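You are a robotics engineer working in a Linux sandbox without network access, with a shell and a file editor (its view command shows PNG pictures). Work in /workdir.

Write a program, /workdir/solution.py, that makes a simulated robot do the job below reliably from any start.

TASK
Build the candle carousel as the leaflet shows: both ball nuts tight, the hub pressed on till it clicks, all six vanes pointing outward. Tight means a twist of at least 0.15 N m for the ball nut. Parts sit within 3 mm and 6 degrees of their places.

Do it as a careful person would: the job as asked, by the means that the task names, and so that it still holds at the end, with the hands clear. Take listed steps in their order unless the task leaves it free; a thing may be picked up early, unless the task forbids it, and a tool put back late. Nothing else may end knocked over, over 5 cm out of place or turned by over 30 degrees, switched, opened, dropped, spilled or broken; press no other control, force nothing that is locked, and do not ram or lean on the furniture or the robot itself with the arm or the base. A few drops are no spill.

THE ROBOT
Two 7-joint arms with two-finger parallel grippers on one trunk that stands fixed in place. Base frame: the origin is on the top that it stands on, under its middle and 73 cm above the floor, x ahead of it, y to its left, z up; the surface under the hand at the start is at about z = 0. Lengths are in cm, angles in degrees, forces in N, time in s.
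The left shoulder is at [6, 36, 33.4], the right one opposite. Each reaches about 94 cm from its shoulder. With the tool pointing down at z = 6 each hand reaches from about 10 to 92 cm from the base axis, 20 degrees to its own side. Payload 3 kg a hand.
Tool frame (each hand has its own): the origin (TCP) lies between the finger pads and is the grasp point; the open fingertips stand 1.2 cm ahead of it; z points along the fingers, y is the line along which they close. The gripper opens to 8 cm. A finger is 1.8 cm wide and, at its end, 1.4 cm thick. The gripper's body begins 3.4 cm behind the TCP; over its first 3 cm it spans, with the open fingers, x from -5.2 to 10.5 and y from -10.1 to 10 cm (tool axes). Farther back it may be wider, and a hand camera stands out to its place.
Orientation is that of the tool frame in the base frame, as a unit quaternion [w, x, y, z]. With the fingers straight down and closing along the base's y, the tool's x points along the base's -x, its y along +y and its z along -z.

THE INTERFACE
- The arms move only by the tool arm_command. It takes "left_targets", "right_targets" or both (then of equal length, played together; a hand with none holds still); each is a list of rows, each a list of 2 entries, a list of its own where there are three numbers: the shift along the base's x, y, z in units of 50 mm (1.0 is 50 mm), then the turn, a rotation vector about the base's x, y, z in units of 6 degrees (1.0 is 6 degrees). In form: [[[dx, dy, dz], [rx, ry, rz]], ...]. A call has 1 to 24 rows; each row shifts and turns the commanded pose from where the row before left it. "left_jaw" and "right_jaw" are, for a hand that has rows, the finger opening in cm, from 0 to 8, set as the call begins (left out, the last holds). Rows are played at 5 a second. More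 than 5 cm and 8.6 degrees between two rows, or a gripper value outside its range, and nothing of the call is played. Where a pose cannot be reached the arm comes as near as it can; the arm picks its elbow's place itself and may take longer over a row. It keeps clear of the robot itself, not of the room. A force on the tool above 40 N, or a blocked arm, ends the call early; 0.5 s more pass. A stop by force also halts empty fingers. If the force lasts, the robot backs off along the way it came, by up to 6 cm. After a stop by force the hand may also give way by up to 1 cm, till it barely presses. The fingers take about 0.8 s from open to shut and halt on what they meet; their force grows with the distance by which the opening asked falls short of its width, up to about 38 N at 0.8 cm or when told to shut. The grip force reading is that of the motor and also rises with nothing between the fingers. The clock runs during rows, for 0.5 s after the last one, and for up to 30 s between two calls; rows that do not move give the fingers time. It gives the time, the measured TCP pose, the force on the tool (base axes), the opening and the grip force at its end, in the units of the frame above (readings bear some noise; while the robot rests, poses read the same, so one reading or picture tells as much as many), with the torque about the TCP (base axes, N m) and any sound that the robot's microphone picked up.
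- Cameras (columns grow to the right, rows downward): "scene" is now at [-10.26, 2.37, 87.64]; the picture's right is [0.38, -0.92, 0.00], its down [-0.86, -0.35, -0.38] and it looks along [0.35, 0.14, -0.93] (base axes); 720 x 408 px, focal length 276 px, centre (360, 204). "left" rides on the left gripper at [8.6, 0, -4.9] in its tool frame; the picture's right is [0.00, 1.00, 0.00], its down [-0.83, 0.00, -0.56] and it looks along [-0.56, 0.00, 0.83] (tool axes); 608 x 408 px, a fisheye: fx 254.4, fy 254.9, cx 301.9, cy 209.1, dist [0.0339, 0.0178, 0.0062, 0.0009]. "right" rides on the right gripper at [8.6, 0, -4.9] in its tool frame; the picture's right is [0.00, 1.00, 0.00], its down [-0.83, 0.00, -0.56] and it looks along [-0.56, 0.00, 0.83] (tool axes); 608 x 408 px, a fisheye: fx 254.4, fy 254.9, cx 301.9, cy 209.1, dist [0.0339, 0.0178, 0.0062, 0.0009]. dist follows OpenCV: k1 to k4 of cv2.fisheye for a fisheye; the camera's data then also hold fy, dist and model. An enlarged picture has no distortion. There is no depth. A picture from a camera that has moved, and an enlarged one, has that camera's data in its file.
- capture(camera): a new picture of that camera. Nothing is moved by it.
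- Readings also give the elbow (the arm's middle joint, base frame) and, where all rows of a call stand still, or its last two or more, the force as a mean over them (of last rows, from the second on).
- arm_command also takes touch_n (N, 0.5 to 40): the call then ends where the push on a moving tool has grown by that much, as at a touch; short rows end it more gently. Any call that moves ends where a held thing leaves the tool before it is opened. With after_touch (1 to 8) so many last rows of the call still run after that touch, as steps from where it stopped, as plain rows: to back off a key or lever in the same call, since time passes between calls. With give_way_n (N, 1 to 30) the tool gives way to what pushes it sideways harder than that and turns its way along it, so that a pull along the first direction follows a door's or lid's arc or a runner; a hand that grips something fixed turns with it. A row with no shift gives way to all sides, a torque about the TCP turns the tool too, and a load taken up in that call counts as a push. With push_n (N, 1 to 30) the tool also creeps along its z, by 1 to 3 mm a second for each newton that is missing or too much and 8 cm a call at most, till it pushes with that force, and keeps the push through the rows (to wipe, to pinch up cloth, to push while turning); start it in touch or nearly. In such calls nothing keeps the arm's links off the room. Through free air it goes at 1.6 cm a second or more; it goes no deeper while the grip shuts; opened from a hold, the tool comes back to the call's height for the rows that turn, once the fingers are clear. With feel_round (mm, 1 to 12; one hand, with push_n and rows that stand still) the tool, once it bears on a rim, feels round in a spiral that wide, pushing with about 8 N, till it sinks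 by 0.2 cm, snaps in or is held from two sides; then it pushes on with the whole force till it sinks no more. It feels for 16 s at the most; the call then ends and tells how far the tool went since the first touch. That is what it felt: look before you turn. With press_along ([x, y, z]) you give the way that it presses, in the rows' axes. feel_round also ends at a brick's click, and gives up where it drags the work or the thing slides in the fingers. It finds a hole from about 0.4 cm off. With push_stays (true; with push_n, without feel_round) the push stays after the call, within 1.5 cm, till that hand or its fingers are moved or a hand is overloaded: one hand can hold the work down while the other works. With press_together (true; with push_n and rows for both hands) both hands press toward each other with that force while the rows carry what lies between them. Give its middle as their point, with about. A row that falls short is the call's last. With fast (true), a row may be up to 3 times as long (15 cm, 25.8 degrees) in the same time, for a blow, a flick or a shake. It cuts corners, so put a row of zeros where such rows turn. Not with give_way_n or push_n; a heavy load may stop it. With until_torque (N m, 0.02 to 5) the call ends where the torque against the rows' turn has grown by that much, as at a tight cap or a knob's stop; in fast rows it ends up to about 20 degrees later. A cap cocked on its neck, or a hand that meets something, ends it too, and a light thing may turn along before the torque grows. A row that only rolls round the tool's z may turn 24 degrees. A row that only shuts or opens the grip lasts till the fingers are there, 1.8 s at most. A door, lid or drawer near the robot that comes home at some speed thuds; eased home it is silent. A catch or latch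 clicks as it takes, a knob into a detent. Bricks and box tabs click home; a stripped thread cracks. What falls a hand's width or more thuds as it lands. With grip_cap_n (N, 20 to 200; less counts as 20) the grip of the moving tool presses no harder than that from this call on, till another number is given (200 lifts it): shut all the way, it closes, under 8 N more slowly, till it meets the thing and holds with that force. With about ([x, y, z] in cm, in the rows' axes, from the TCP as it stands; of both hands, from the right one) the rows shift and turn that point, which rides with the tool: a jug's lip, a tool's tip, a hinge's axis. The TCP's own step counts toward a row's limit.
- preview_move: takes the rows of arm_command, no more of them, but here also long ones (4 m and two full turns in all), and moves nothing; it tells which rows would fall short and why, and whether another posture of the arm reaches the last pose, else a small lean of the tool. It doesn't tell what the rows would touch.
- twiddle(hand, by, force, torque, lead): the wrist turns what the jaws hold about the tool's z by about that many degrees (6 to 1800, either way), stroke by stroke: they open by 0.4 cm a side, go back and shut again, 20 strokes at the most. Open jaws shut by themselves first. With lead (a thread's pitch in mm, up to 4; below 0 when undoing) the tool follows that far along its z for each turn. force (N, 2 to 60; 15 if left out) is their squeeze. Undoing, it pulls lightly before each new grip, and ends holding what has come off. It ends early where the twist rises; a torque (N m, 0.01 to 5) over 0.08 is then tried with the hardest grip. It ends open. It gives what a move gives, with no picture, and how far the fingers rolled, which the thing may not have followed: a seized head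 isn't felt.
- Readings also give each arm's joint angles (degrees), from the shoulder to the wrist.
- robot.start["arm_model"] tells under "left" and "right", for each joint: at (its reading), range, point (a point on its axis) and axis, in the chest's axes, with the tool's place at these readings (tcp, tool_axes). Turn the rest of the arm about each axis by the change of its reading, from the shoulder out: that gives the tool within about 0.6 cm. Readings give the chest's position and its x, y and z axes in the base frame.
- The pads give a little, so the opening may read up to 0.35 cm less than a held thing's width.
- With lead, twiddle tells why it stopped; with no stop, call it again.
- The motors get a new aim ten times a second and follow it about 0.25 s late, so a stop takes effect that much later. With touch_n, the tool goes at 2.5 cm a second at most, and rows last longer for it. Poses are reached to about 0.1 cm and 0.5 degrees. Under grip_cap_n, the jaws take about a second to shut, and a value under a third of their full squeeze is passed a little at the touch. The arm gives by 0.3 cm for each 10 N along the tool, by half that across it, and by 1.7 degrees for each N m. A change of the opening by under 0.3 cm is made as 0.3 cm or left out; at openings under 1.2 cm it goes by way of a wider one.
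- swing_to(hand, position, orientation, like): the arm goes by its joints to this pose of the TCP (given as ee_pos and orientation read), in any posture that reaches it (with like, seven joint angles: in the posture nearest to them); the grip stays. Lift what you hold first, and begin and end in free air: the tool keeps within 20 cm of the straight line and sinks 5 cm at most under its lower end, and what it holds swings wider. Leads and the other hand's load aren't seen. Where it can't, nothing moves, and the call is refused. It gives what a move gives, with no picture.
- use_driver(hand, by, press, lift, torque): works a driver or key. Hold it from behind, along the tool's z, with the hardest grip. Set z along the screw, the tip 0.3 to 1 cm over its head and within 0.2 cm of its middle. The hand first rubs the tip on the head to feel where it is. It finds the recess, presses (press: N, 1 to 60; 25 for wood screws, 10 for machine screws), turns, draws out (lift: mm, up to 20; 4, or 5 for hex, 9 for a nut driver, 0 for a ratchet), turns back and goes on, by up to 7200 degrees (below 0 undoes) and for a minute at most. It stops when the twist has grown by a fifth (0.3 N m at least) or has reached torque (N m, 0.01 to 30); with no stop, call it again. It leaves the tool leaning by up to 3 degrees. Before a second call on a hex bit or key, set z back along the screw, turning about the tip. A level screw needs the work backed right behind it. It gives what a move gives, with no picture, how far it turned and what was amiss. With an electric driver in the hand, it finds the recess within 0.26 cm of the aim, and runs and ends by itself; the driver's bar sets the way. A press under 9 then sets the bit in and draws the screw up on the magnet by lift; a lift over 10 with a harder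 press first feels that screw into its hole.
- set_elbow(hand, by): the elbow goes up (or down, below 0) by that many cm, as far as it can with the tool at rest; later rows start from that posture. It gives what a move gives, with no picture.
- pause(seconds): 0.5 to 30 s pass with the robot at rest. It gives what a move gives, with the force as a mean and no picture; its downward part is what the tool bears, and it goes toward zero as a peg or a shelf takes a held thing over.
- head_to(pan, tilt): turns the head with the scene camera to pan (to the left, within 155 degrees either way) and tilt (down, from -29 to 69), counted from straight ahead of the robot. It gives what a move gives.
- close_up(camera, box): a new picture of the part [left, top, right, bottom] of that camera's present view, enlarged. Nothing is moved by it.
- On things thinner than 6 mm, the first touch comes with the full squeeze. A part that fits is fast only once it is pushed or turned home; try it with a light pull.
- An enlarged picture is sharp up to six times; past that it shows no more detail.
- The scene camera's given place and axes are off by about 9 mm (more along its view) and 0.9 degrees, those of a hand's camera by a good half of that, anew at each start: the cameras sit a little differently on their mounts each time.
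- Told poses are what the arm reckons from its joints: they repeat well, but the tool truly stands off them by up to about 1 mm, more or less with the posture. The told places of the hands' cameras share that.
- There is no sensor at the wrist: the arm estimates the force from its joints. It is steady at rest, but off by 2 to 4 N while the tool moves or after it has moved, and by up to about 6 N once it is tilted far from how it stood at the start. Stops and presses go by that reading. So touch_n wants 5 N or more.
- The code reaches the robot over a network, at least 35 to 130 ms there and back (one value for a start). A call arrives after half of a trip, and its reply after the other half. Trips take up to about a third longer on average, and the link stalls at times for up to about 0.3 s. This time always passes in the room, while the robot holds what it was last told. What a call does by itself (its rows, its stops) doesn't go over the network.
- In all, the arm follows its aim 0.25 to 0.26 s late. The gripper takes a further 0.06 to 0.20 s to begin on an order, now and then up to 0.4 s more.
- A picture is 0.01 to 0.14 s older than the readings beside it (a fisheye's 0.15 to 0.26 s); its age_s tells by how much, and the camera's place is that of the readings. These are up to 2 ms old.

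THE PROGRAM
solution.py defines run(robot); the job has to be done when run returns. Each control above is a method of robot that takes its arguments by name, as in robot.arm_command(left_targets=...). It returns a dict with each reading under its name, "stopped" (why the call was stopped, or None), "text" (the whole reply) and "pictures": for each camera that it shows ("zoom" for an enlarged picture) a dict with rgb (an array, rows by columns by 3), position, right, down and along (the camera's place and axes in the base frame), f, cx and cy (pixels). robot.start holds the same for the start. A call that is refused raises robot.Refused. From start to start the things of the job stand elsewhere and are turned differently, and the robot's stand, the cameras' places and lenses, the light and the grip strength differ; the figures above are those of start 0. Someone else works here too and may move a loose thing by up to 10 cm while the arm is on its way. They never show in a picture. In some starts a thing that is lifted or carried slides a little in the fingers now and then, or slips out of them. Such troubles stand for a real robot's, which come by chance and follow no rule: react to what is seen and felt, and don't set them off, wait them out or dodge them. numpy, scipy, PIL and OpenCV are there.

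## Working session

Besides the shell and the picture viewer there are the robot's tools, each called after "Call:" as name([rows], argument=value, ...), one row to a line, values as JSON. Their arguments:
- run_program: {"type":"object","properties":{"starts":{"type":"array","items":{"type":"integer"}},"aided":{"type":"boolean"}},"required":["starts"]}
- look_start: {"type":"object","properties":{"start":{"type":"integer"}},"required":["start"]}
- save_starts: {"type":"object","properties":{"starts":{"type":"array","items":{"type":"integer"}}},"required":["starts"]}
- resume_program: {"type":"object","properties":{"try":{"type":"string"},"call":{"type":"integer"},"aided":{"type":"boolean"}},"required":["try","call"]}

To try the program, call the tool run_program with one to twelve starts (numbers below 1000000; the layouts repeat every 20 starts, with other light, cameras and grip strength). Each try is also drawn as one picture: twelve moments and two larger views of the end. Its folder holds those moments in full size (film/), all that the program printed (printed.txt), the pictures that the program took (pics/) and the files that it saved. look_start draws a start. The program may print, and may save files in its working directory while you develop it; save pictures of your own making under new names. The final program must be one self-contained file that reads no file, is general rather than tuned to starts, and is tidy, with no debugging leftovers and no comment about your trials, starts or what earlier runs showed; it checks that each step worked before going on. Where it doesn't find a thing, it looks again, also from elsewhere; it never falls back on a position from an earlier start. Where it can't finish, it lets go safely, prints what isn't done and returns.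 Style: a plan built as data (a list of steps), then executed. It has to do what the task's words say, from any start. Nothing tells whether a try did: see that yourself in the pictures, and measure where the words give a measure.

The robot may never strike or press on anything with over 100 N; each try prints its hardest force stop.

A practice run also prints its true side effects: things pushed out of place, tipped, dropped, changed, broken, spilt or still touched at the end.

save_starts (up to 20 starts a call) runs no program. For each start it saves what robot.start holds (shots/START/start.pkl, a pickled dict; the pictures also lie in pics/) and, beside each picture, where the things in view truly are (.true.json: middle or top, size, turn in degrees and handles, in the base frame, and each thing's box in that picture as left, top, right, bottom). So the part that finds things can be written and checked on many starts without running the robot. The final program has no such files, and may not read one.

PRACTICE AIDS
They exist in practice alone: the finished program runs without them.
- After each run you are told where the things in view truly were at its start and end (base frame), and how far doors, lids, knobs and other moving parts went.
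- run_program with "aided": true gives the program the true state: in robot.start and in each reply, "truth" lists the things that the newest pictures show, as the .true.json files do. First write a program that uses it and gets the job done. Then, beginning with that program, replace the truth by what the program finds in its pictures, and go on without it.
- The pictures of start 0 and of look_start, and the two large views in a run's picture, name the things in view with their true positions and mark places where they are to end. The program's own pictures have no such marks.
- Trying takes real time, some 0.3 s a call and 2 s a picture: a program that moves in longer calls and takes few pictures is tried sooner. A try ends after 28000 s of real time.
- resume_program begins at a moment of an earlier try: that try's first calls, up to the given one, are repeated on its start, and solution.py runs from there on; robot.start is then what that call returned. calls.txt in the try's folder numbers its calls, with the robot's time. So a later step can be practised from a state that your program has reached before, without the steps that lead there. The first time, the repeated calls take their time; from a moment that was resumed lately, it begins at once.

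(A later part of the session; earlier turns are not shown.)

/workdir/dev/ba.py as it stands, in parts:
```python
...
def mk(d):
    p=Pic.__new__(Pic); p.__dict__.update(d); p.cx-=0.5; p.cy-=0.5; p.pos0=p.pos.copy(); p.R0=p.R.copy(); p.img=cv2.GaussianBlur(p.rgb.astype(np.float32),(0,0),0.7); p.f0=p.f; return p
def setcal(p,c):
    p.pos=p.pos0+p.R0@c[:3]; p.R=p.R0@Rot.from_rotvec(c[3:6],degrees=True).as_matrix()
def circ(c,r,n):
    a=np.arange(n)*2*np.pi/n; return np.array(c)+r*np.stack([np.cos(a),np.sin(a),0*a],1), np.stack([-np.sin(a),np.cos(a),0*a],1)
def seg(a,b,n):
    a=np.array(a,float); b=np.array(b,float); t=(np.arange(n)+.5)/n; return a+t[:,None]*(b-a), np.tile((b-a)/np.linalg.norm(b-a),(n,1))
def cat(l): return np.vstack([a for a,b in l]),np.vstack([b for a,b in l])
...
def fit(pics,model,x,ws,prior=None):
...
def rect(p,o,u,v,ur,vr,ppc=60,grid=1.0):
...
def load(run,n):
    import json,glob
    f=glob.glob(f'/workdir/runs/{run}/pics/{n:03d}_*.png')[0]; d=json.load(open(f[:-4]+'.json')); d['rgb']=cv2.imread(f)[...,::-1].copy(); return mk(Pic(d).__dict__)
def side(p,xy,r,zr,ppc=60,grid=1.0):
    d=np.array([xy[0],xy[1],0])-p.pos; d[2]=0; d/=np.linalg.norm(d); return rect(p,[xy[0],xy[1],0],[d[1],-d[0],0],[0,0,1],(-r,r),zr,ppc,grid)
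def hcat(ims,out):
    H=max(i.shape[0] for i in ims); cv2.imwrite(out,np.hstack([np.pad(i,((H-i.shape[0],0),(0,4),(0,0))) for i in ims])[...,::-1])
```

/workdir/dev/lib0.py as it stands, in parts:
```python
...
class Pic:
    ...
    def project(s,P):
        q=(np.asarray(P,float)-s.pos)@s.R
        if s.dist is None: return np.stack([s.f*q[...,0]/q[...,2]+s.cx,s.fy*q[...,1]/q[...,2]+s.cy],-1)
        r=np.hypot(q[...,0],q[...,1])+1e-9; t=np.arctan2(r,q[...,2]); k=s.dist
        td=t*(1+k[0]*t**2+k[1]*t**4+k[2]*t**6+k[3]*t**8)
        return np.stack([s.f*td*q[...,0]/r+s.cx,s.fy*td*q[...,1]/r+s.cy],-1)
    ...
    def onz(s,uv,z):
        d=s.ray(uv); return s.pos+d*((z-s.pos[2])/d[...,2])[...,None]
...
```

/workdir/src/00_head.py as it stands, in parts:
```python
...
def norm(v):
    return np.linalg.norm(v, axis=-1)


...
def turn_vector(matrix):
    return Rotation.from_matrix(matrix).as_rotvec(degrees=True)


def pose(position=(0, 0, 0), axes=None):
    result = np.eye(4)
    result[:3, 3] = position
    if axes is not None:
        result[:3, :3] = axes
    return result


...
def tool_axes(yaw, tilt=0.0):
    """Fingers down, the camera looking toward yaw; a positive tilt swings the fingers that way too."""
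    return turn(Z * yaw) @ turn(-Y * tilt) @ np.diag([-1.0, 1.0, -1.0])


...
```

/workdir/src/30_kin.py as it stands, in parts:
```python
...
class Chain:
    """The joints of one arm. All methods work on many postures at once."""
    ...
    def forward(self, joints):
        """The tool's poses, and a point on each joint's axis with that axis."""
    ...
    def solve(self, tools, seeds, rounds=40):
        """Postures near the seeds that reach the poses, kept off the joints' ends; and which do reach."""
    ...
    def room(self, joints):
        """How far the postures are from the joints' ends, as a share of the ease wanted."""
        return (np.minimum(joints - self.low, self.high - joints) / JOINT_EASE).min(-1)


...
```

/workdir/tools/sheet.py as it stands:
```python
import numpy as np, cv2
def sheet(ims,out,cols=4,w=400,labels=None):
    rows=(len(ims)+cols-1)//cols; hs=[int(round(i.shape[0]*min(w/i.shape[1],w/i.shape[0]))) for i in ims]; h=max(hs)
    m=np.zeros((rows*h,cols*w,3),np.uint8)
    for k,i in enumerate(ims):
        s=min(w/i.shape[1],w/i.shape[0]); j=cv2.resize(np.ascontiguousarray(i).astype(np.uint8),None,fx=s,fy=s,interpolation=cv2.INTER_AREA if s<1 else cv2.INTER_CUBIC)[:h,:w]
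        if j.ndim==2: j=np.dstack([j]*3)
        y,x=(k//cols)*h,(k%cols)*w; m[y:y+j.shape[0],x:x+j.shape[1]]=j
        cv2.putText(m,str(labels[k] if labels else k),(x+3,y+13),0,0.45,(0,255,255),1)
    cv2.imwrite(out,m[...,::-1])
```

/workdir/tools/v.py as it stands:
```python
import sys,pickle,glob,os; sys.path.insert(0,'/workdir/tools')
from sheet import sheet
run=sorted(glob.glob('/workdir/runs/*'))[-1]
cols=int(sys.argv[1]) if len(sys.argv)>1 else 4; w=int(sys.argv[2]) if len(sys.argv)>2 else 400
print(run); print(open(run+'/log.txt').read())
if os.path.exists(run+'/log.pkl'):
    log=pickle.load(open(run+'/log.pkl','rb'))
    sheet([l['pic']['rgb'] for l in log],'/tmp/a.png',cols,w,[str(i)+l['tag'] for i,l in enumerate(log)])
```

```bash
cd /workdir; cat > dev/e5.py <<'EOF'
def quat(R):
    q=Rotation.from_matrix(R).as_quat(); return [float(q[3]),*map(float,q[:3])]
def run(robot):
    d=robot.start; np.set_printoptions(precision=1,suppress=True,linewidth=170)
    ch=Chain(d['arm_model']['left'],pose(d['chest position'],np.array(d['chest axes']).T))
    q0=np.array(d['left_joint angles'])
    def sw(T,q):
        r=robot.swing_to(hand='left',position=list(map(float,T[:3,3])),orientation=quat(T[:3,:3]),like=list(map(float,q)))
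        print('swing',q,np.array(r['left_joint angles']),r['left_ee_pos'],r['t'],r['stopped']); return r
    T=pose([24.5,42.6,12],tool_axes(90)); q,ok=ch.solve(T[None],[13,0,0,165,132,-10,-29]); q=q[0]; print(ok,ch.room(q))
    P=ch.forward(q0+np.linspace(0,1,7)[:,None]*(q-q0))[0][:,:3,3]; print(P.tolist().__len__(),P.round(0).tolist())
    r=sw(T,q); print([l for l in r['text'].split('\n') if not l.startswith(('left_','right_'))])
    r=robot.preview_move(left_targets=[[[0,0,-0.6],[0,0,0]]]*2+[[[0,0,4],[0,0,0]]]); print(r['text'][:700], list(r))
    for dz in (-0.6,0.6):
        r=robot.arm_command(left_targets=[[[0,0,dz],[0,0,0]]]*2); print(np.array(r['left_joint angles']),r['left_ee_pos'],r['t'],r['stopped'])
    r=robot.arm_command(left_targets=[[[0.8,0,0],[0,0,0]]]*4); print(np.array(r['left_joint angles']),r['left_ee_pos'],r['t'],r['stopped'])
    r=robot.arm_command(left_targets=[[[0,0,0.8],[0,0,0]]]*5); print(np.array(r['left_joint angles']),r['left_ee_pos'],r['t'],r['stopped'])
    sw(ch.forward(q0)[0][0],q0)
EOF
cat src/00_head.py src/30_kin.py dev/e5.py > solution.py
```

```text
(no output)
```

Call:
run_program(starts=[1])

```text
start 1: the program ran to its end; ended at 16 s after 7 calls; force stops 0; side effects: none; picture: runs/007_start1/film.png
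truly, at the start (base frame, cm): carousel foot middle [33.8, 7.9, 7.4], turned -90.0 degrees; tall tealight middle [23.4, -10.8, 1.0], turned -93.0 degrees; tall tealight middle [32.9, -6.7, 1.0], turned -74.0 degrees; tall tealight middle [12.3, -15.3, 1.0], turned -89.0 degrees; tall tealight middle [22.5, -18.0, 1.0], turned -129.0 degrees; turntable with spindle middle [42.5, -13.0, 9.3], turned -90.0 degrees; turned tree middle [39.0, -22.7, 3.5], turned -90.0 degrees; turned pillar middle [20.3, -4.5, 5.3], turned -81.0 degrees; turned tree middle [39.0, -28.3, 3.5], turned -90.0 degrees; turned pillar middle [32.5, -14.0, 5.3], turned -58.0 degrees; cross beam middle [43.4, 36.3, 1.1], turned -70.0 degrees; wooden vane middle [24.5, 39.9, 1.9], turned -90.0 degrees; wooden vane middle [29.7, 39.9, 1.9], turned -90.0 degrees; wooden vane middle [34.9, 39.9, 1.9], turned -90.0 degrees; wooden vane middle [24.5, 25.9, 1.9], turned -90.0 degrees; wooden vane middle [29.7, 25.9, 1.9], turned -90.0 degrees
truly, at the end (base frame, cm): carousel foot middle [33.8, 7.9, 7.4], turned -90.0 degrees; tall tealight middle [23.4, -10.8, 1.0], turned -93.0 degrees; tall tealight middle [32.9, -6.7, 1.0], turned -74.0 degrees; tall tealight middle [12.3, -15.3, 1.0], turned -89.0 degrees; tall tealight middle [22.5, -18.0, 1.0], turned -129.0 degrees; turntable with spindle middle [42.5, -13.0, 9.3], turned -90.0 degrees; turned tree middle [39.0, -22.7, 3.5], turned -90.0 degrees; turned pillar middle [20.3, -4.5, 5.3], turned -81.0 degrees; turned tree middle [39.0, -28.3, 3.5], turned -90.0 degrees; turned pillar middle [32.5, -14.0, 5.3], turned -58.0 degrees; cross beam middle [43.4, 36.3, 1.1], turned -70.0 degrees; wooden vane middle [24.5, 39.9, 1.9], turned -90.0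 degrees; wooden vane middle [29.7, 39.9, 1.9], turned -90.0 degrees; wooden vane middle [34.9, 39.9, 1.9], turned -90.0 degrees; wooden vane middle [24.5, 25.9, 1.9], turned -90.0 degrees; wooden vane middle [29.7, 25.9, 1.9], turned -90.0 degrees
[False] 0.06666666666666667
7 [[44.0, 33.0, 35.0], [48.0, 30.0, 33.0], [52.0, 32.0, 32.0], [52.0, 39.0, 26.0], [46.0, 45.0, 19.0], [36.0, 47.0, 14.0], [25.0, 43.0, 12.0]]
swing [ 46.   -6.7 -59.7 162.  163.  -22.1 -89. ] [ 47.1  -7.1 -60.4 162.1 163.6 -22.2 -88.1] [24.49, 42.61, 12.0] 4.6 None
['t: 4.6', 'chest position: [0.01, -0.01, 33.41]', 'chest axes: [[1.0, -0.0001, 0.0], [0.0001, 1.0, 0.0], [0.0, 0.0, 1.0]]', 'head pan, tilt: [2.4, 61.4]']
left hand would fall short: row 3 (row 3: the arm would meet the robot's body; short by 13.7 cm and 0.0 degrees; no clear posture reaches the last pose from here; it does with the tool turned by [-15.0, 0.0, 0.0] degrees about the base axes) ['stopped', 'text', 'left hand would fall short', 'pictures']
[ 127.7  -10.2 -130.3  166.6  130.9  -10.   -44.4] [24.5, 42.62, 6.0] 6.2 None
[ 51.6  -8.8 -63.2 162.6 159.2 -22.6 -82.1] [24.48, 42.6, 12.02] 7.7 None
[ 137.8  -20.  -142.3  133.3  157.2  -32.7  -76.9] [40.55, 42.58, 12.0] 9.4 None
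[ 142.7  -17.3 -148.8  133.1  163.6  -32.8  -83.5] [40.41, 42.58, 12.89] 10.3 None
swing [  3.2 -30.    0.5 145.9   0.3  64.2   3.5] [  3.4 -30.    0.3 145.9   0.1  64.2   3.5] [44.19, 33.55, 34.84] 15.5 None
```

```bash
cd /workdir; ls runs/007_start1/film; cat > dev/k2.py <<'EOF'
import pickle,sys,glob
exec(open('/workdir/src/00_head.py').read()); exec(open('/workdir/src/30_kin.py').read())
sys.path+=['dev','tools']
from lib0 import Pic
from sheet import sheet
d=pickle.load(open('/workdir/shots/1/start.pkl','rb')); p=Pic(d['pictures']['scene'])
ch=Chain(d['arm_model']['left'],pose(d['chest position'],np.array(d['chest axes']).T))
q0=np.array(d['left_joint angles']); qa=np.array([47.1,-7.1,-60.4,162.1,163.6,-22.2,-88.1]); qb=np.array([142.7,-17.3,-148.8,133.1,163.6,-32.8,-83.5])
fs=sorted(glob.glob('runs/007_start1/film/*.png')); ims=[]
for k in (1,2,3,8,9,10):
    im=cv2.imread(fs[k])[...,::-1].copy(); s=im.shape[1]/720
    q=qa if k<5 else qb
    T,P,_=ch.forward(q0+np.linspace(0,1,40)[:,None]*(q-q0))
    for pts,c in ((T[:,:3,3],(255,0,0)),(P[:,4],(0,255,0))):
        for u in p.project(pts)*s: cv2.circle(im,tuple(map(int,u)),1,c,-1)
    ims.append(im[:int(300*s),:int(400*s)])
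sheet(ims,'/tmp/a.png',3,500)
EOF
python3 dev/k2.py
```

```text
00_0s.png
01_0s.png
02_6s.png
03_6s.png
04_6s.png
05_6s.png
06_16s.png
07_16s.png
08_16s.png
09_16s.png
10_16s.png
11_16s.png
```

View /tmp/a.png

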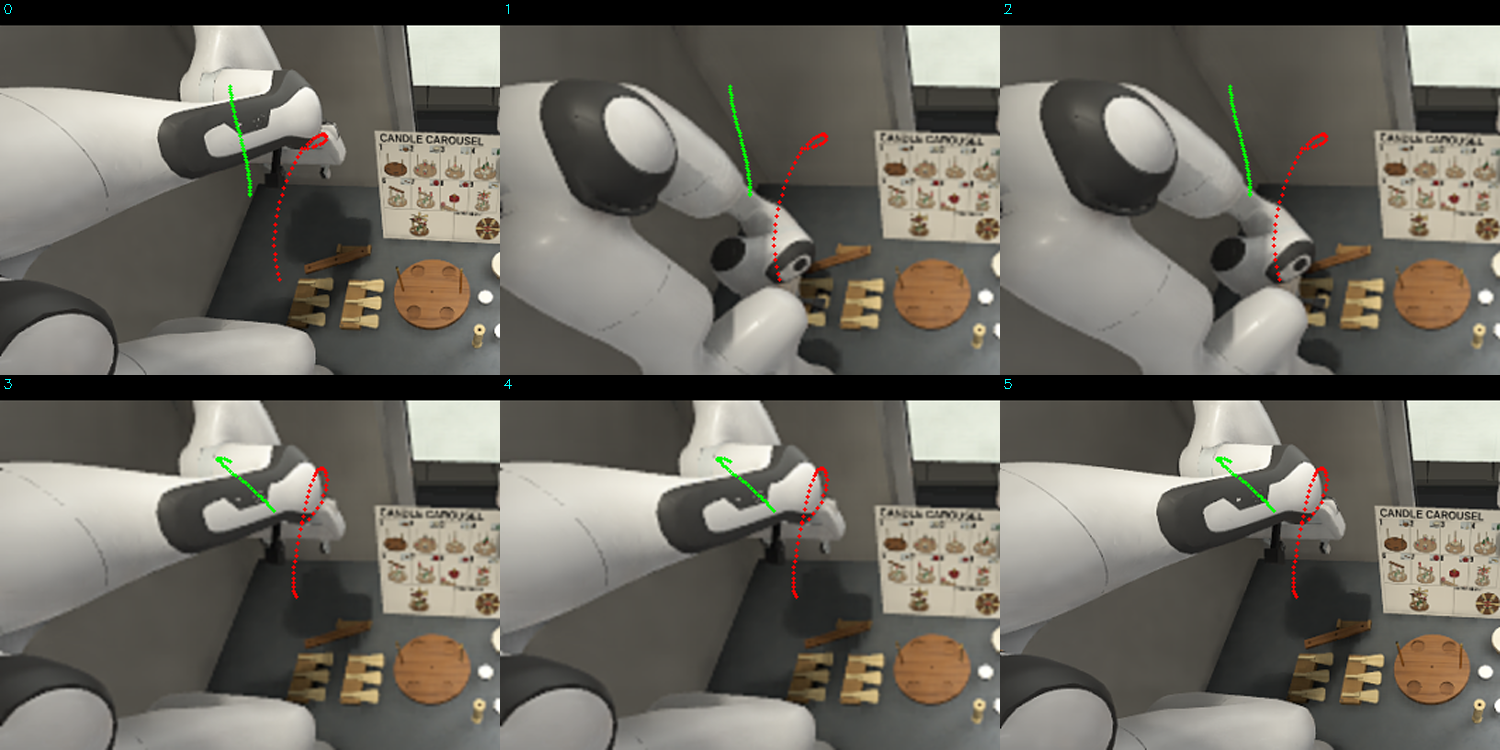

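```bash
cd /workdir; cat > dev/e6.py <<'EOF'
import pickle
def quat(R):
    q=Rotation.from_matrix(R).as_quat(); return [float(q[3]),*map(float,q[:3])]
def run(robot):
    d=robot.start; np.set_printoptions(precision=0,suppress=True,linewidth=170)
    ch=Chain(d['arm_model']['left'],pose(d['chest position'],np.array(d['chest axes']).T))
    def sw(T,q):
        try: r=robot.swing_to(hand='left',position=list(map(float,T[:3,3])),orientation=quat(T[:3,:3]),like=list(map(float,q)))
        except robot.Refused as e: print('refused',e); return
        print('swing',q,np.array(r['left_joint angles']),r['left_ee_pos'],r['t'],r['stopped']); return r
    def mv(dz,n):
        r=robot.arm_command(left_targets=[[[0,0,dz/5/n],[0,0,0]]]*n,left_jaw=2.5); print('   ',np.array(r['left_joint angles']),r['left_ee_pos'],r['t'],r['stopped'],[l for l in r['text'].split('\n') if not l.startswith(('left_','right_','t:','chest','head','left joints'))])
    for xyz,seed in [((38,42,14),[0,0,0,165,100,0,-29]),((24.5,38.6,7.5),[0,0,0,165,132,-10,-29]),((29.7,38.6,7.5),[0,0,0,165,110,-10,-29]),((34.9,38.6,7.5),[0,0,0,165,80,-10,-29]),((24.5,52.6,7.5),[-52,5,20,165,100,-10,-29])]:
        T=pose(xyz,tool_axes(90)); q,ok=ch.solve(T[None],seed); q=q[0]; print(ok,ch.room(q))
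        if sw(T,q) and xyz[2]<10: mv(-4,4); mv(4,4)
    r=robot.close_up(camera='scene',box=[180,150,360,300])
EOF
cat src/00_head.py src/30_kin.py dev/e6.py > solution.py
```

```text
(no output)
```

Call:
run_program(starts=[0])

```text
start 0: the program ran to its end; ended at 18 s after 12 calls; force stops 0; side effects: none; picture: runs/008_start0/film.png
truly, at the start (base frame, cm): carousel foot middle [33.6, 14.2, 7.4], turned -93.0 degrees; tall tealight middle [16.7, 0.8, 1.0], turned -102.0 degrees; tall tealight middle [25.9, -2.5, 1.0], turned -90.0 degrees; tall tealight middle [10.5, -2.3, 1.0], turned -79.0 degrees; tall tealight middle [10.3, -18.3, 1.0], turned -78.0 degrees; turntable with spindle middle [42.5, -3.0, 9.3], turned -90.0 degrees; turned tree middle [39.0, -12.7, 3.5], turned -90.0 degrees; turned pillar middle [33.5, 0.3, 5.3], turned -96.0 degrees; turned tree middle [39.0, -18.3, 3.5], turned -90.0 degrees; turned pillar middle [35.1, -6.2, 5.3], turned -86.0 degrees; cross beam middle [42.3, 43.7, 0.5], turned -83.0 degrees; wooden vane middle [24.5, 49.9, 1.9], turned -90.0 degrees; wooden vane middle [29.7, 49.9, 1.9], turned -90.0 degrees; wooden vane middle [34.9, 49.9, 1.9], turned -90.0 degrees; wooden vane middle [24.5, 35.9, 1.9], turned -90.0 degrees; wooden vane middle [29.7, 35.9, 1.9], turned -90.0 degrees
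truly, at the end (base frame, cm): carousel foot middle [33.6, 14.2, 7.4], turned -93.0 degrees; tall tealight middle [16.7, 0.8, 1.0], turned -102.0 degrees; tall tealight middle [25.9, -2.5, 1.0], turned -90.0 degrees; tall tealight middle [10.5, -2.3, 1.0], turned -79.0 degrees; tall tealight middle [10.3, -18.3, 1.0], turned -78.0 degrees; turntable with spindle middle [42.5, -3.0, 9.3], turned -90.0 degrees; turned tree middle [39.0, -12.7, 3.5], turned -90.0 degrees; turned pillar middle [33.5, 0.3, 5.3], turned -96.0 degrees; turned tree middle [39.0, -18.3, 3.5], turned -90.0 degrees; turned pillar middle [35.1, -6.2, 5.3], turned -86.0 degrees; cross beam middle [42.3, 43.7, 0.5], turned -83.0 degrees; wooden vane middle [24.5, 49.9, 1.9], turned -90.0 degrees; wooden vane middle [29.7, 49.9, 1.9], turned -90.0 degrees; wooden vane middle [34.9, 49.9, 1.9], turned -90.0 degrees; wooden vane middle [24.5, 35.9, 1.9], turned -90.0 degrees; wooden vane middle [29.7, 35.9, 1.9], turned -90.0 degrees
[ True] 0.4921863052244504
swing [-35. -16.  30. 169.  18.  26.  67.] [-33. -16.  28. 169.  17.  25.  68.] [38.01, 42.01, 13.95] 2.7 None
[ True] 0.5866282260852851
refused it found no way there; nothing moved
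[ True] 0.8370647289865815
swing [-37.  13.  39. 155. 151. -17. -61.] [-41.  13.  44. 156. 148. -17. -57.] [29.7, 38.61, 7.53] 6.7 None
    [-15.  18.  22. 157. 134.  -9. -38.] [29.69, 38.63, 3.43] 8.0 None []
    [-42.  13.  46. 156. 146. -17. -54.] [29.61, 38.61, 7.52] 9.4 None []
[ True] 0.9155394999253671
swing [-35.  19.  38. 146. 148. -22. -58.] [-37.  20.  40. 146. 145. -23. -56.] [34.92, 38.58, 7.45] 10.4 None
    [-24.  24.  29. 147. 136. -17. -44.] [34.87, 38.63, 3.51] 11.8 None []
    [-38.  20.  42. 147. 144. -22. -54.] [34.88, 38.6, 7.5] 13.1 None []
[ True] 1.065567542791608
swing [-88.  17.  58. 157. 133. -20. -75.] [-88.  17.  59. 157. 132. -20. -74.] [24.47, 52.61, 7.47] 15.4 None
    [-59.  18.  34. 160. 114. -11. -51.] [24.49, 52.54, 3.46] 16.7 None []
    [-89.  18.  60. 157. 131. -21. -73.] [24.52, 52.61, 7.52] 18.1 None []
```

```bash
cd /workdir; cat > dev/e6.py <<'EOF'
import pickle,time
def quat(R):
    q=Rotation.from_matrix(R).as_quat(); return [float(q[3]),*map(float,q[:3])]
def run(robot):
    d=robot.start; np.set_printoptions(precision=0,suppress=True,linewidth=170)
    ch=Chain(d['arm_model']['left'],pose(d['chest position'],np.array(d['chest axes']).T))
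    f=open('log.txt','w')
    def sw(T,q):
        try: r=robot.swing_to(hand='left',position=list(map(float,T[:3,3])),orientation=quat(T[:3,:3]),like=list(map(float,q)))
        except robot.Refused as e: print('refused',e); return
        return r
    for xyz,yaw,seed in [((38,42,14),90,[0,0,0,165,100,0,-29]),((32,38.6,7.5),90,[0,0,0,165,110,-10,-29]),((32,38.6,7.5),-90,[0,0,0,165,-110,-10,29])]:
        T=pose(xyz,tool_axes(yaw)); q,ok=ch.solve(T[None],seed); q=q[0]; sw(T,q)
        if xyz[2]>10: continue
        robot.arm_command(left_targets=[[[0,0,0],[0,0,0]]],left_jaw=2.0)
        for y in (37.5,38.6,39.7):
            for lean in (-30,0,15,30,45):
                out=[]
                for z in (3.3,7):
                    G=pose([24.5,y,z],tool_axes(yaw,-lean if yaw>0 else lean))
                    t=time.time(); r=robot.preview_move(left_targets=[[list((G[:3,3]-T[:3,3])/5),list(turn_vector(G[:3,:3]@T[:3,:3].T)/6)]])
                    s=r['text'].replace("left hand would fall short: row 1 (row 1: ",'').replace("the arm would meet the robot's body",'body').replace('no clear posture reaches the last pose from here','none').replace('it does with the tool turned by','turn').replace(' degrees about the base axes','')
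                    out.append(s[:110])
                print(yaw,y,lean,out,file=f,flush=True)
    print(time.time()-t)
EOF
cat src/00_head.py src/30_kin.py dev/e6.py > solution.py
```

```text
(no output)
```

Call:
run_program(starts=[0])

```text
start 0: the program ran to its end; ended at 20 s after 65 calls; force stops 0; side effects: none; picture: runs/009_start0/film.png
truly, at the start (base frame, cm): carousel foot middle [33.6, 14.2, 7.4], turned -93.0 degrees; tall tealight middle [16.7, 0.8, 1.0], turned -102.0 degrees; tall tealight middle [25.9, -2.5, 1.0], turned -90.0 degrees; tall tealight middle [10.5, -2.3, 1.0], turned -79.0 degrees; tall tealight middle [10.3, -18.3, 1.0], turned -78.0 degrees; turntable with spindle middle [42.5, -3.0, 9.3], turned -90.0 degrees; turned tree middle [39.0, -12.7, 3.5], turned -90.0 degrees; turned pillar middle [33.5, 0.3, 5.3], turned -96.0 degrees; turned tree middle [39.0, -18.3, 3.5], turned -90.0 degrees; turned pillar middle [35.1, -6.2, 5.3], turned -86.0 degrees; cross beam middle [42.3, 43.7, 0.5], turned -83.0 degrees; wooden vane middle [24.5, 49.9, 1.9], turned -90.0 degrees; wooden vane middle [29.7, 49.9, 1.9], turned -90.0 degrees; wooden vane middle [34.9, 49.9, 1.9], turned -90.0 degrees; wooden vane middle [24.5, 35.9, 1.9], turned -90.0 degrees; wooden vane middle [29.7, 35.9, 1.9], turned -90.0 degrees
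truly, at the end (base frame, cm): carousel foot middle [32.7, 14.2, 7.4], turned -89.0 degrees; tall tealight middle [16.7, 0.8, 1.0], turned -102.0 degrees; tall tealight middle [25.9, -2.5, 1.0], turned -90.0 degrees; tall tealight middle [10.5, -2.3, 1.0], turned -79.0 degrees; tall tealight middle [10.3, -18.3, 1.0], turned -78.0 degrees; turntable with spindle middle [42.5, -3.0, 9.3], turned -90.0 degrees; turned tree middle [39.0, -12.7, 3.5], turned -90.0 degrees; turned pillar middle [33.5, 0.3, 5.3], turned -96.0 degrees; turned tree middle [39.0, -18.3, 3.5], turned -90.0 degrees; turned pillar middle [35.1, -6.2, 5.3], turned -86.0 degrees; cross beam middle [42.3, 43.7, 0.5], turned -83.0 degrees; wooden vane middle [24.5, 49.9, 1.9], turned -90.0 degrees; wooden vane middle [29.7, 49.9, 1.9], turned -90.0 degrees; wooden vane middle [34.9, 49.9, 1.9], turned -90.0 degrees; wooden vane middle [24.5, 35.9, 1.9], turned -90.0 degrees; wooden vane middle [29.7, 35.9, 1.9], turned -90.0 degrees
0.2219994068145752
```

```bash
cd /workdir; python3 tools/v.py | sed 's/ degrees//g; s/short by/by/g' | cut -c1-200
```

```text
/workdir/runs/009_start0
90 37.5 -30 ['body; by 2.0 cm and 7.0; none; turn [-21.0, 18.0, 11.0])', 'body; by 1.8 cm and 7.0; none; turn [-21.0, 18.0, 11.0])']
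90 37.5 0 ['body; by 2.0 cm and 0.0; none; turn [-21.0, 21.0, 0.0])', 'body; by 1.8 cm and 0.0; none; turn [-21.0, 21.0, 0.0])']
90 37.5 15 ['body; by 1.9 cm and 3.0; none; turn [0.0, 14.0, -4.0])', 'body; by 1.7 cm and 3.0; none; turn [0.0, 14.0, -4.0])']
90 37.5 30 ['body; by 1.5 cm and 5.0; none; turn [-11.0, 9.0, -5.0])', 'body; by 1.3 cm and 5.0; none; turn [-11.0, 9.0, -5.0])']
90 37.5 45 ['body; by 1.0 cm and 5.0; none; turn [-11.0, 8.0, -8.0])', 'body; by 0.9 cm and 5.0; none; turn [-11.0, 8.0, -8.0])']
90 38.6 -30 ['body; by 2.0 cm and 7.0; none; turn [-21.0, 18.0, 11.0])', 'body; by 1.8 cm and 7.0; none; turn [-21.0, 18.0, 11.0])']
90 38.6 0 ['body; by 1.9 cm and 0.0; none; turn [-21.0, 21.0, 0.0])', 'body; by 1.6 cm and 0.0; none; turn [-21.0, 21.0, 0.0])']
90 38.6 15 ['body; by 1.6 cm and 3.0; none; turn [-11.0, 10.0, -3.0])', 'body; by 1.4 cm and 3.0; none; turn [-11.0, 10.0, -3.0])']
90 38.6 30 ['body; by 1.1 cm and 4.0; none; turn [-11.0, 9.0, -5.0])', 'body; by 0.9 cm and 4.0; none; turn [-15.0, 0.0, 0.0])']
90 38.6 45 ['every row is in reach', 'joint 5, 6 at its end (1 is at the shoulder); by 0.3 cm and 2.0; another posture of the arm reac']
90 39.7 -30 ['body; by 2.0 cm and 7.0; none; turn [-21.0, 18.0, 11.0])', 'body; by 1.8 cm and 7.0; none; turn [-21.0, 18.0, 11.0])']
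90 39.7 0 ['body; by 1.6 cm and 0.0; none; turn [-11.0, 11.0, 0.0])', 'body; by 1.4 cm and 0.0; none; turn [-11.0, 11.0, 0.0])']
90 39.7 15 ['body; by 1.2 cm and 2.0; none; turn [-11.0, 10.0, -3.0])', 'body; by 1.1 cm and 2.0; none; turn [-11.0, 10.0, -3.0])']
90 39.7 30 ['every row is in reach', 'every row is in reach']
90 39.7 45 ['every row is in reach', 'joint 5, 6 at its end (1 is at the shoulder); by 0.6 cm and 4.0; another posture of the arm reac']
-90 37.5 -30 ['body; by 2.4 cm and 8.0; none; turn [0.0, 26.0, 15.0])', 'body; by 2.0 cm and 8.0; none; turn [0.0, 26.0, 15.0])']
-90 37.5 0 ['body; by 2.2 cm and 0.0; none; turn [0.0, 30.0, 0.0])', 'body; by 1.9 cm and 0.0; none; turn [0.0, 30.0, 0.0])']
-90 37.5 15 ['body; by 1.8 cm and 3.0; none; turn [0.0, 14.0, -4.0])', 'body; by 1.7 cm and 3.0; none; turn [0.0, 14.0, -4.0])']
-90 37.5 30 ['body; by 1.5 cm and 5.0; none; turn [0.0, 13.0, -8.0])', 'body; by 1.3 cm and 5.0; none; turn [0.0, 13.0, -8.0])']
-90 37.5 45 ['body; by 1.0 cm and 5.0; none; turn [0.0, 11.0, -11.0])', 'body; by 0.9 cm and 5.0; none; turn [0.0, 11.0, -11.0])']
-90 38.6 -30 ['body; by 2.6 cm and 9.0; none; turn [0.0, 26.0, 15.0])', 'body; by 2.1 cm and 8.0; none; turn [0.0, 26.0, 15.0])']
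-90 38.6 0 ['body; by 1.9 cm and 0.0; none; turn [0.0, 30.0, 0.0])', 'body; by 1.6 cm and 0.0; none; turn [0.0, 30.0, 0.0])']
-90 38.6 15 ['body; by 1.6 cm and 3.0; none; turn [0.0, 14.0, -4.0])', 'body; by 1.4 cm and 3.0; none; turn [0.0, 14.0, -4.0])']
-90 38.6 30 ['body; by 1.1 cm and 4.0; none; turn [0.0, 13.0, -8.0])', 'body; by 0.9 cm and 4.0; none; turn [0.0, 13.0, -8.0])']
-90 38.6 45 ['every row is in reach', 'joint 5, 6 at its end (1 is at the shoulder); by 0.3 cm and 2.0; another posture of the arm reac']
-90 39.7 -30 ['body; by 2.6 cm and 9.0; none; turn [0.0, 26.0, 15.0])', 'body; by 2.0 cm and 8.0; none; turn [0.0, 26.0, 15.0])']
-90 39.7 0 ['body; by 1.6 cm and 0.0; none; turn [0.0, 15.0, 0.0])', 'body; by 1.4 cm and 0.0; none; turn [0.0, 15.0, 0.0])']
-90 39.7 15 ['body; by 1.1 cm and 2.0; none; turn [0.0, 14.0, -4.0])', 'body; by 0.9 cm and 2.0; none; turn [0.0, 14.0, -4.0])']
-90 39.7 30 ['every row is in reach', 'every row is in reach']
-90 39.7 45 ['every row is in reach', 'joint 5, 6 at its end (1 is at the shoulder); by 0.6 cm and 4.0; another posture of the arm reac']
```

```bash
cd /workdir/dev; cat > ba4.py <<'EOF'
from ba import *
log=pickle.load(open('/workdir/runs/005_start1/log.pkl','rb')); cal=pickle.load(open('/tmp/cal.pkl','rb'))
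np.set_printoptions(precision=3,suppress=True,linewidth=150)
dz={'right':-0.135,'left':0.16}
def adj(p,h):
    setcal(p,cal[h]); p.pos=p.pos+[33.8-cal[h][6],7.9-cal[h][7],dz[h]]; return p
def get(i): return adj(mk(log[i]['pic']),log[i]['h'])
def L4(n,h): return adj(load('004_start1',n),h)
# rods
pics=[get(i) for i in (0,2,5,6,16,20)]
def m(x,i): return cat([circ([33.8+x[3]*b,7.9+b*x[0],x[1]],x[2],16) for b in (1,-1)])
print('rods',fit(pics,m,[7.9,14.7,0.2,0.04],[6,4,3,2,2]))
def m(x,i): return cat([seg([33.8+x[2]*b+s*x[1]*d[1],7.9+b*x[0]-s*x[1]*d[0],3],[33.8+x[2]*b+s*x[1]*d[1],7.9+b*x[0]-s*x[1]*d[0],13],30) for b in (1,-1) for s in (1,-1) for d in [(np.array([33.8,7.9+b*7.9])-pics[i].pos[:2])/np.linalg.norm(np.array([33.8,7.9+b*7.9])-pics[i].pos[:2])]])
print('rod sides',fit(pics,m,[7.9,0.3,0.04],[6,4,3,2,2]))
v=L4(25,'left')
a=rect(v,[34.9+0.35,25.9,0],[0,1,0],[0,0,1],(-5,5.5),(0,4.5),60,0.5)
b=rect(get(22),[29.7,25.9,3.4],[0,1,0],[-1,0,0],(-5,5.5),(-2,2),60,0.5)
b2=rect(get(24),[29.7,25.9,3.4],[0,1,0],[-1,0,0],(-5,5.5),(-2,2),60,0.5)
n=L4(14,'right'); c=side(n,n.onz(np.array([180,322.]),1.0)[:2],1.6,(-0.5,2.6),100,0.5); print(n.onz(np.array([180,322.]),1.0))
t=side(n,[23.4,-10.8],2.3,(-0.5,2.6),100,0.5)
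r=side(L4(32,'left'),[33.85,15.8],0.6,(12.5,15),150,0.5)
f=side(L4(33,'left'),[27.6,12.25],2.5,(0,3),80,0.5)
hcat([np.vstack([a,b,b2]),c,t,r],'/tmp/a.png')
p=get(25); cv2.imwrite('/tmp/b.png',rect(p,[43.4,36.3,1.6],[np.cos(np.radians(-70)),np.sin(np.radians(-70)),0.07],[np.cos(np.radians(20)),np.sin(np.radians(20)),0],(-10,10),(-2.5,5),60,1)[...,::-1])
EOF
python3 ba4.py
```

```text
rods (array([ 7.783, 14.665,  0.201,  0.016]), np.float64(0.41260606953662726))
rod sides (array([7.788, 0.292, 0.049]), np.float64(0.39034451608136883))
[ 32.518 -26.075   1.   ]
```

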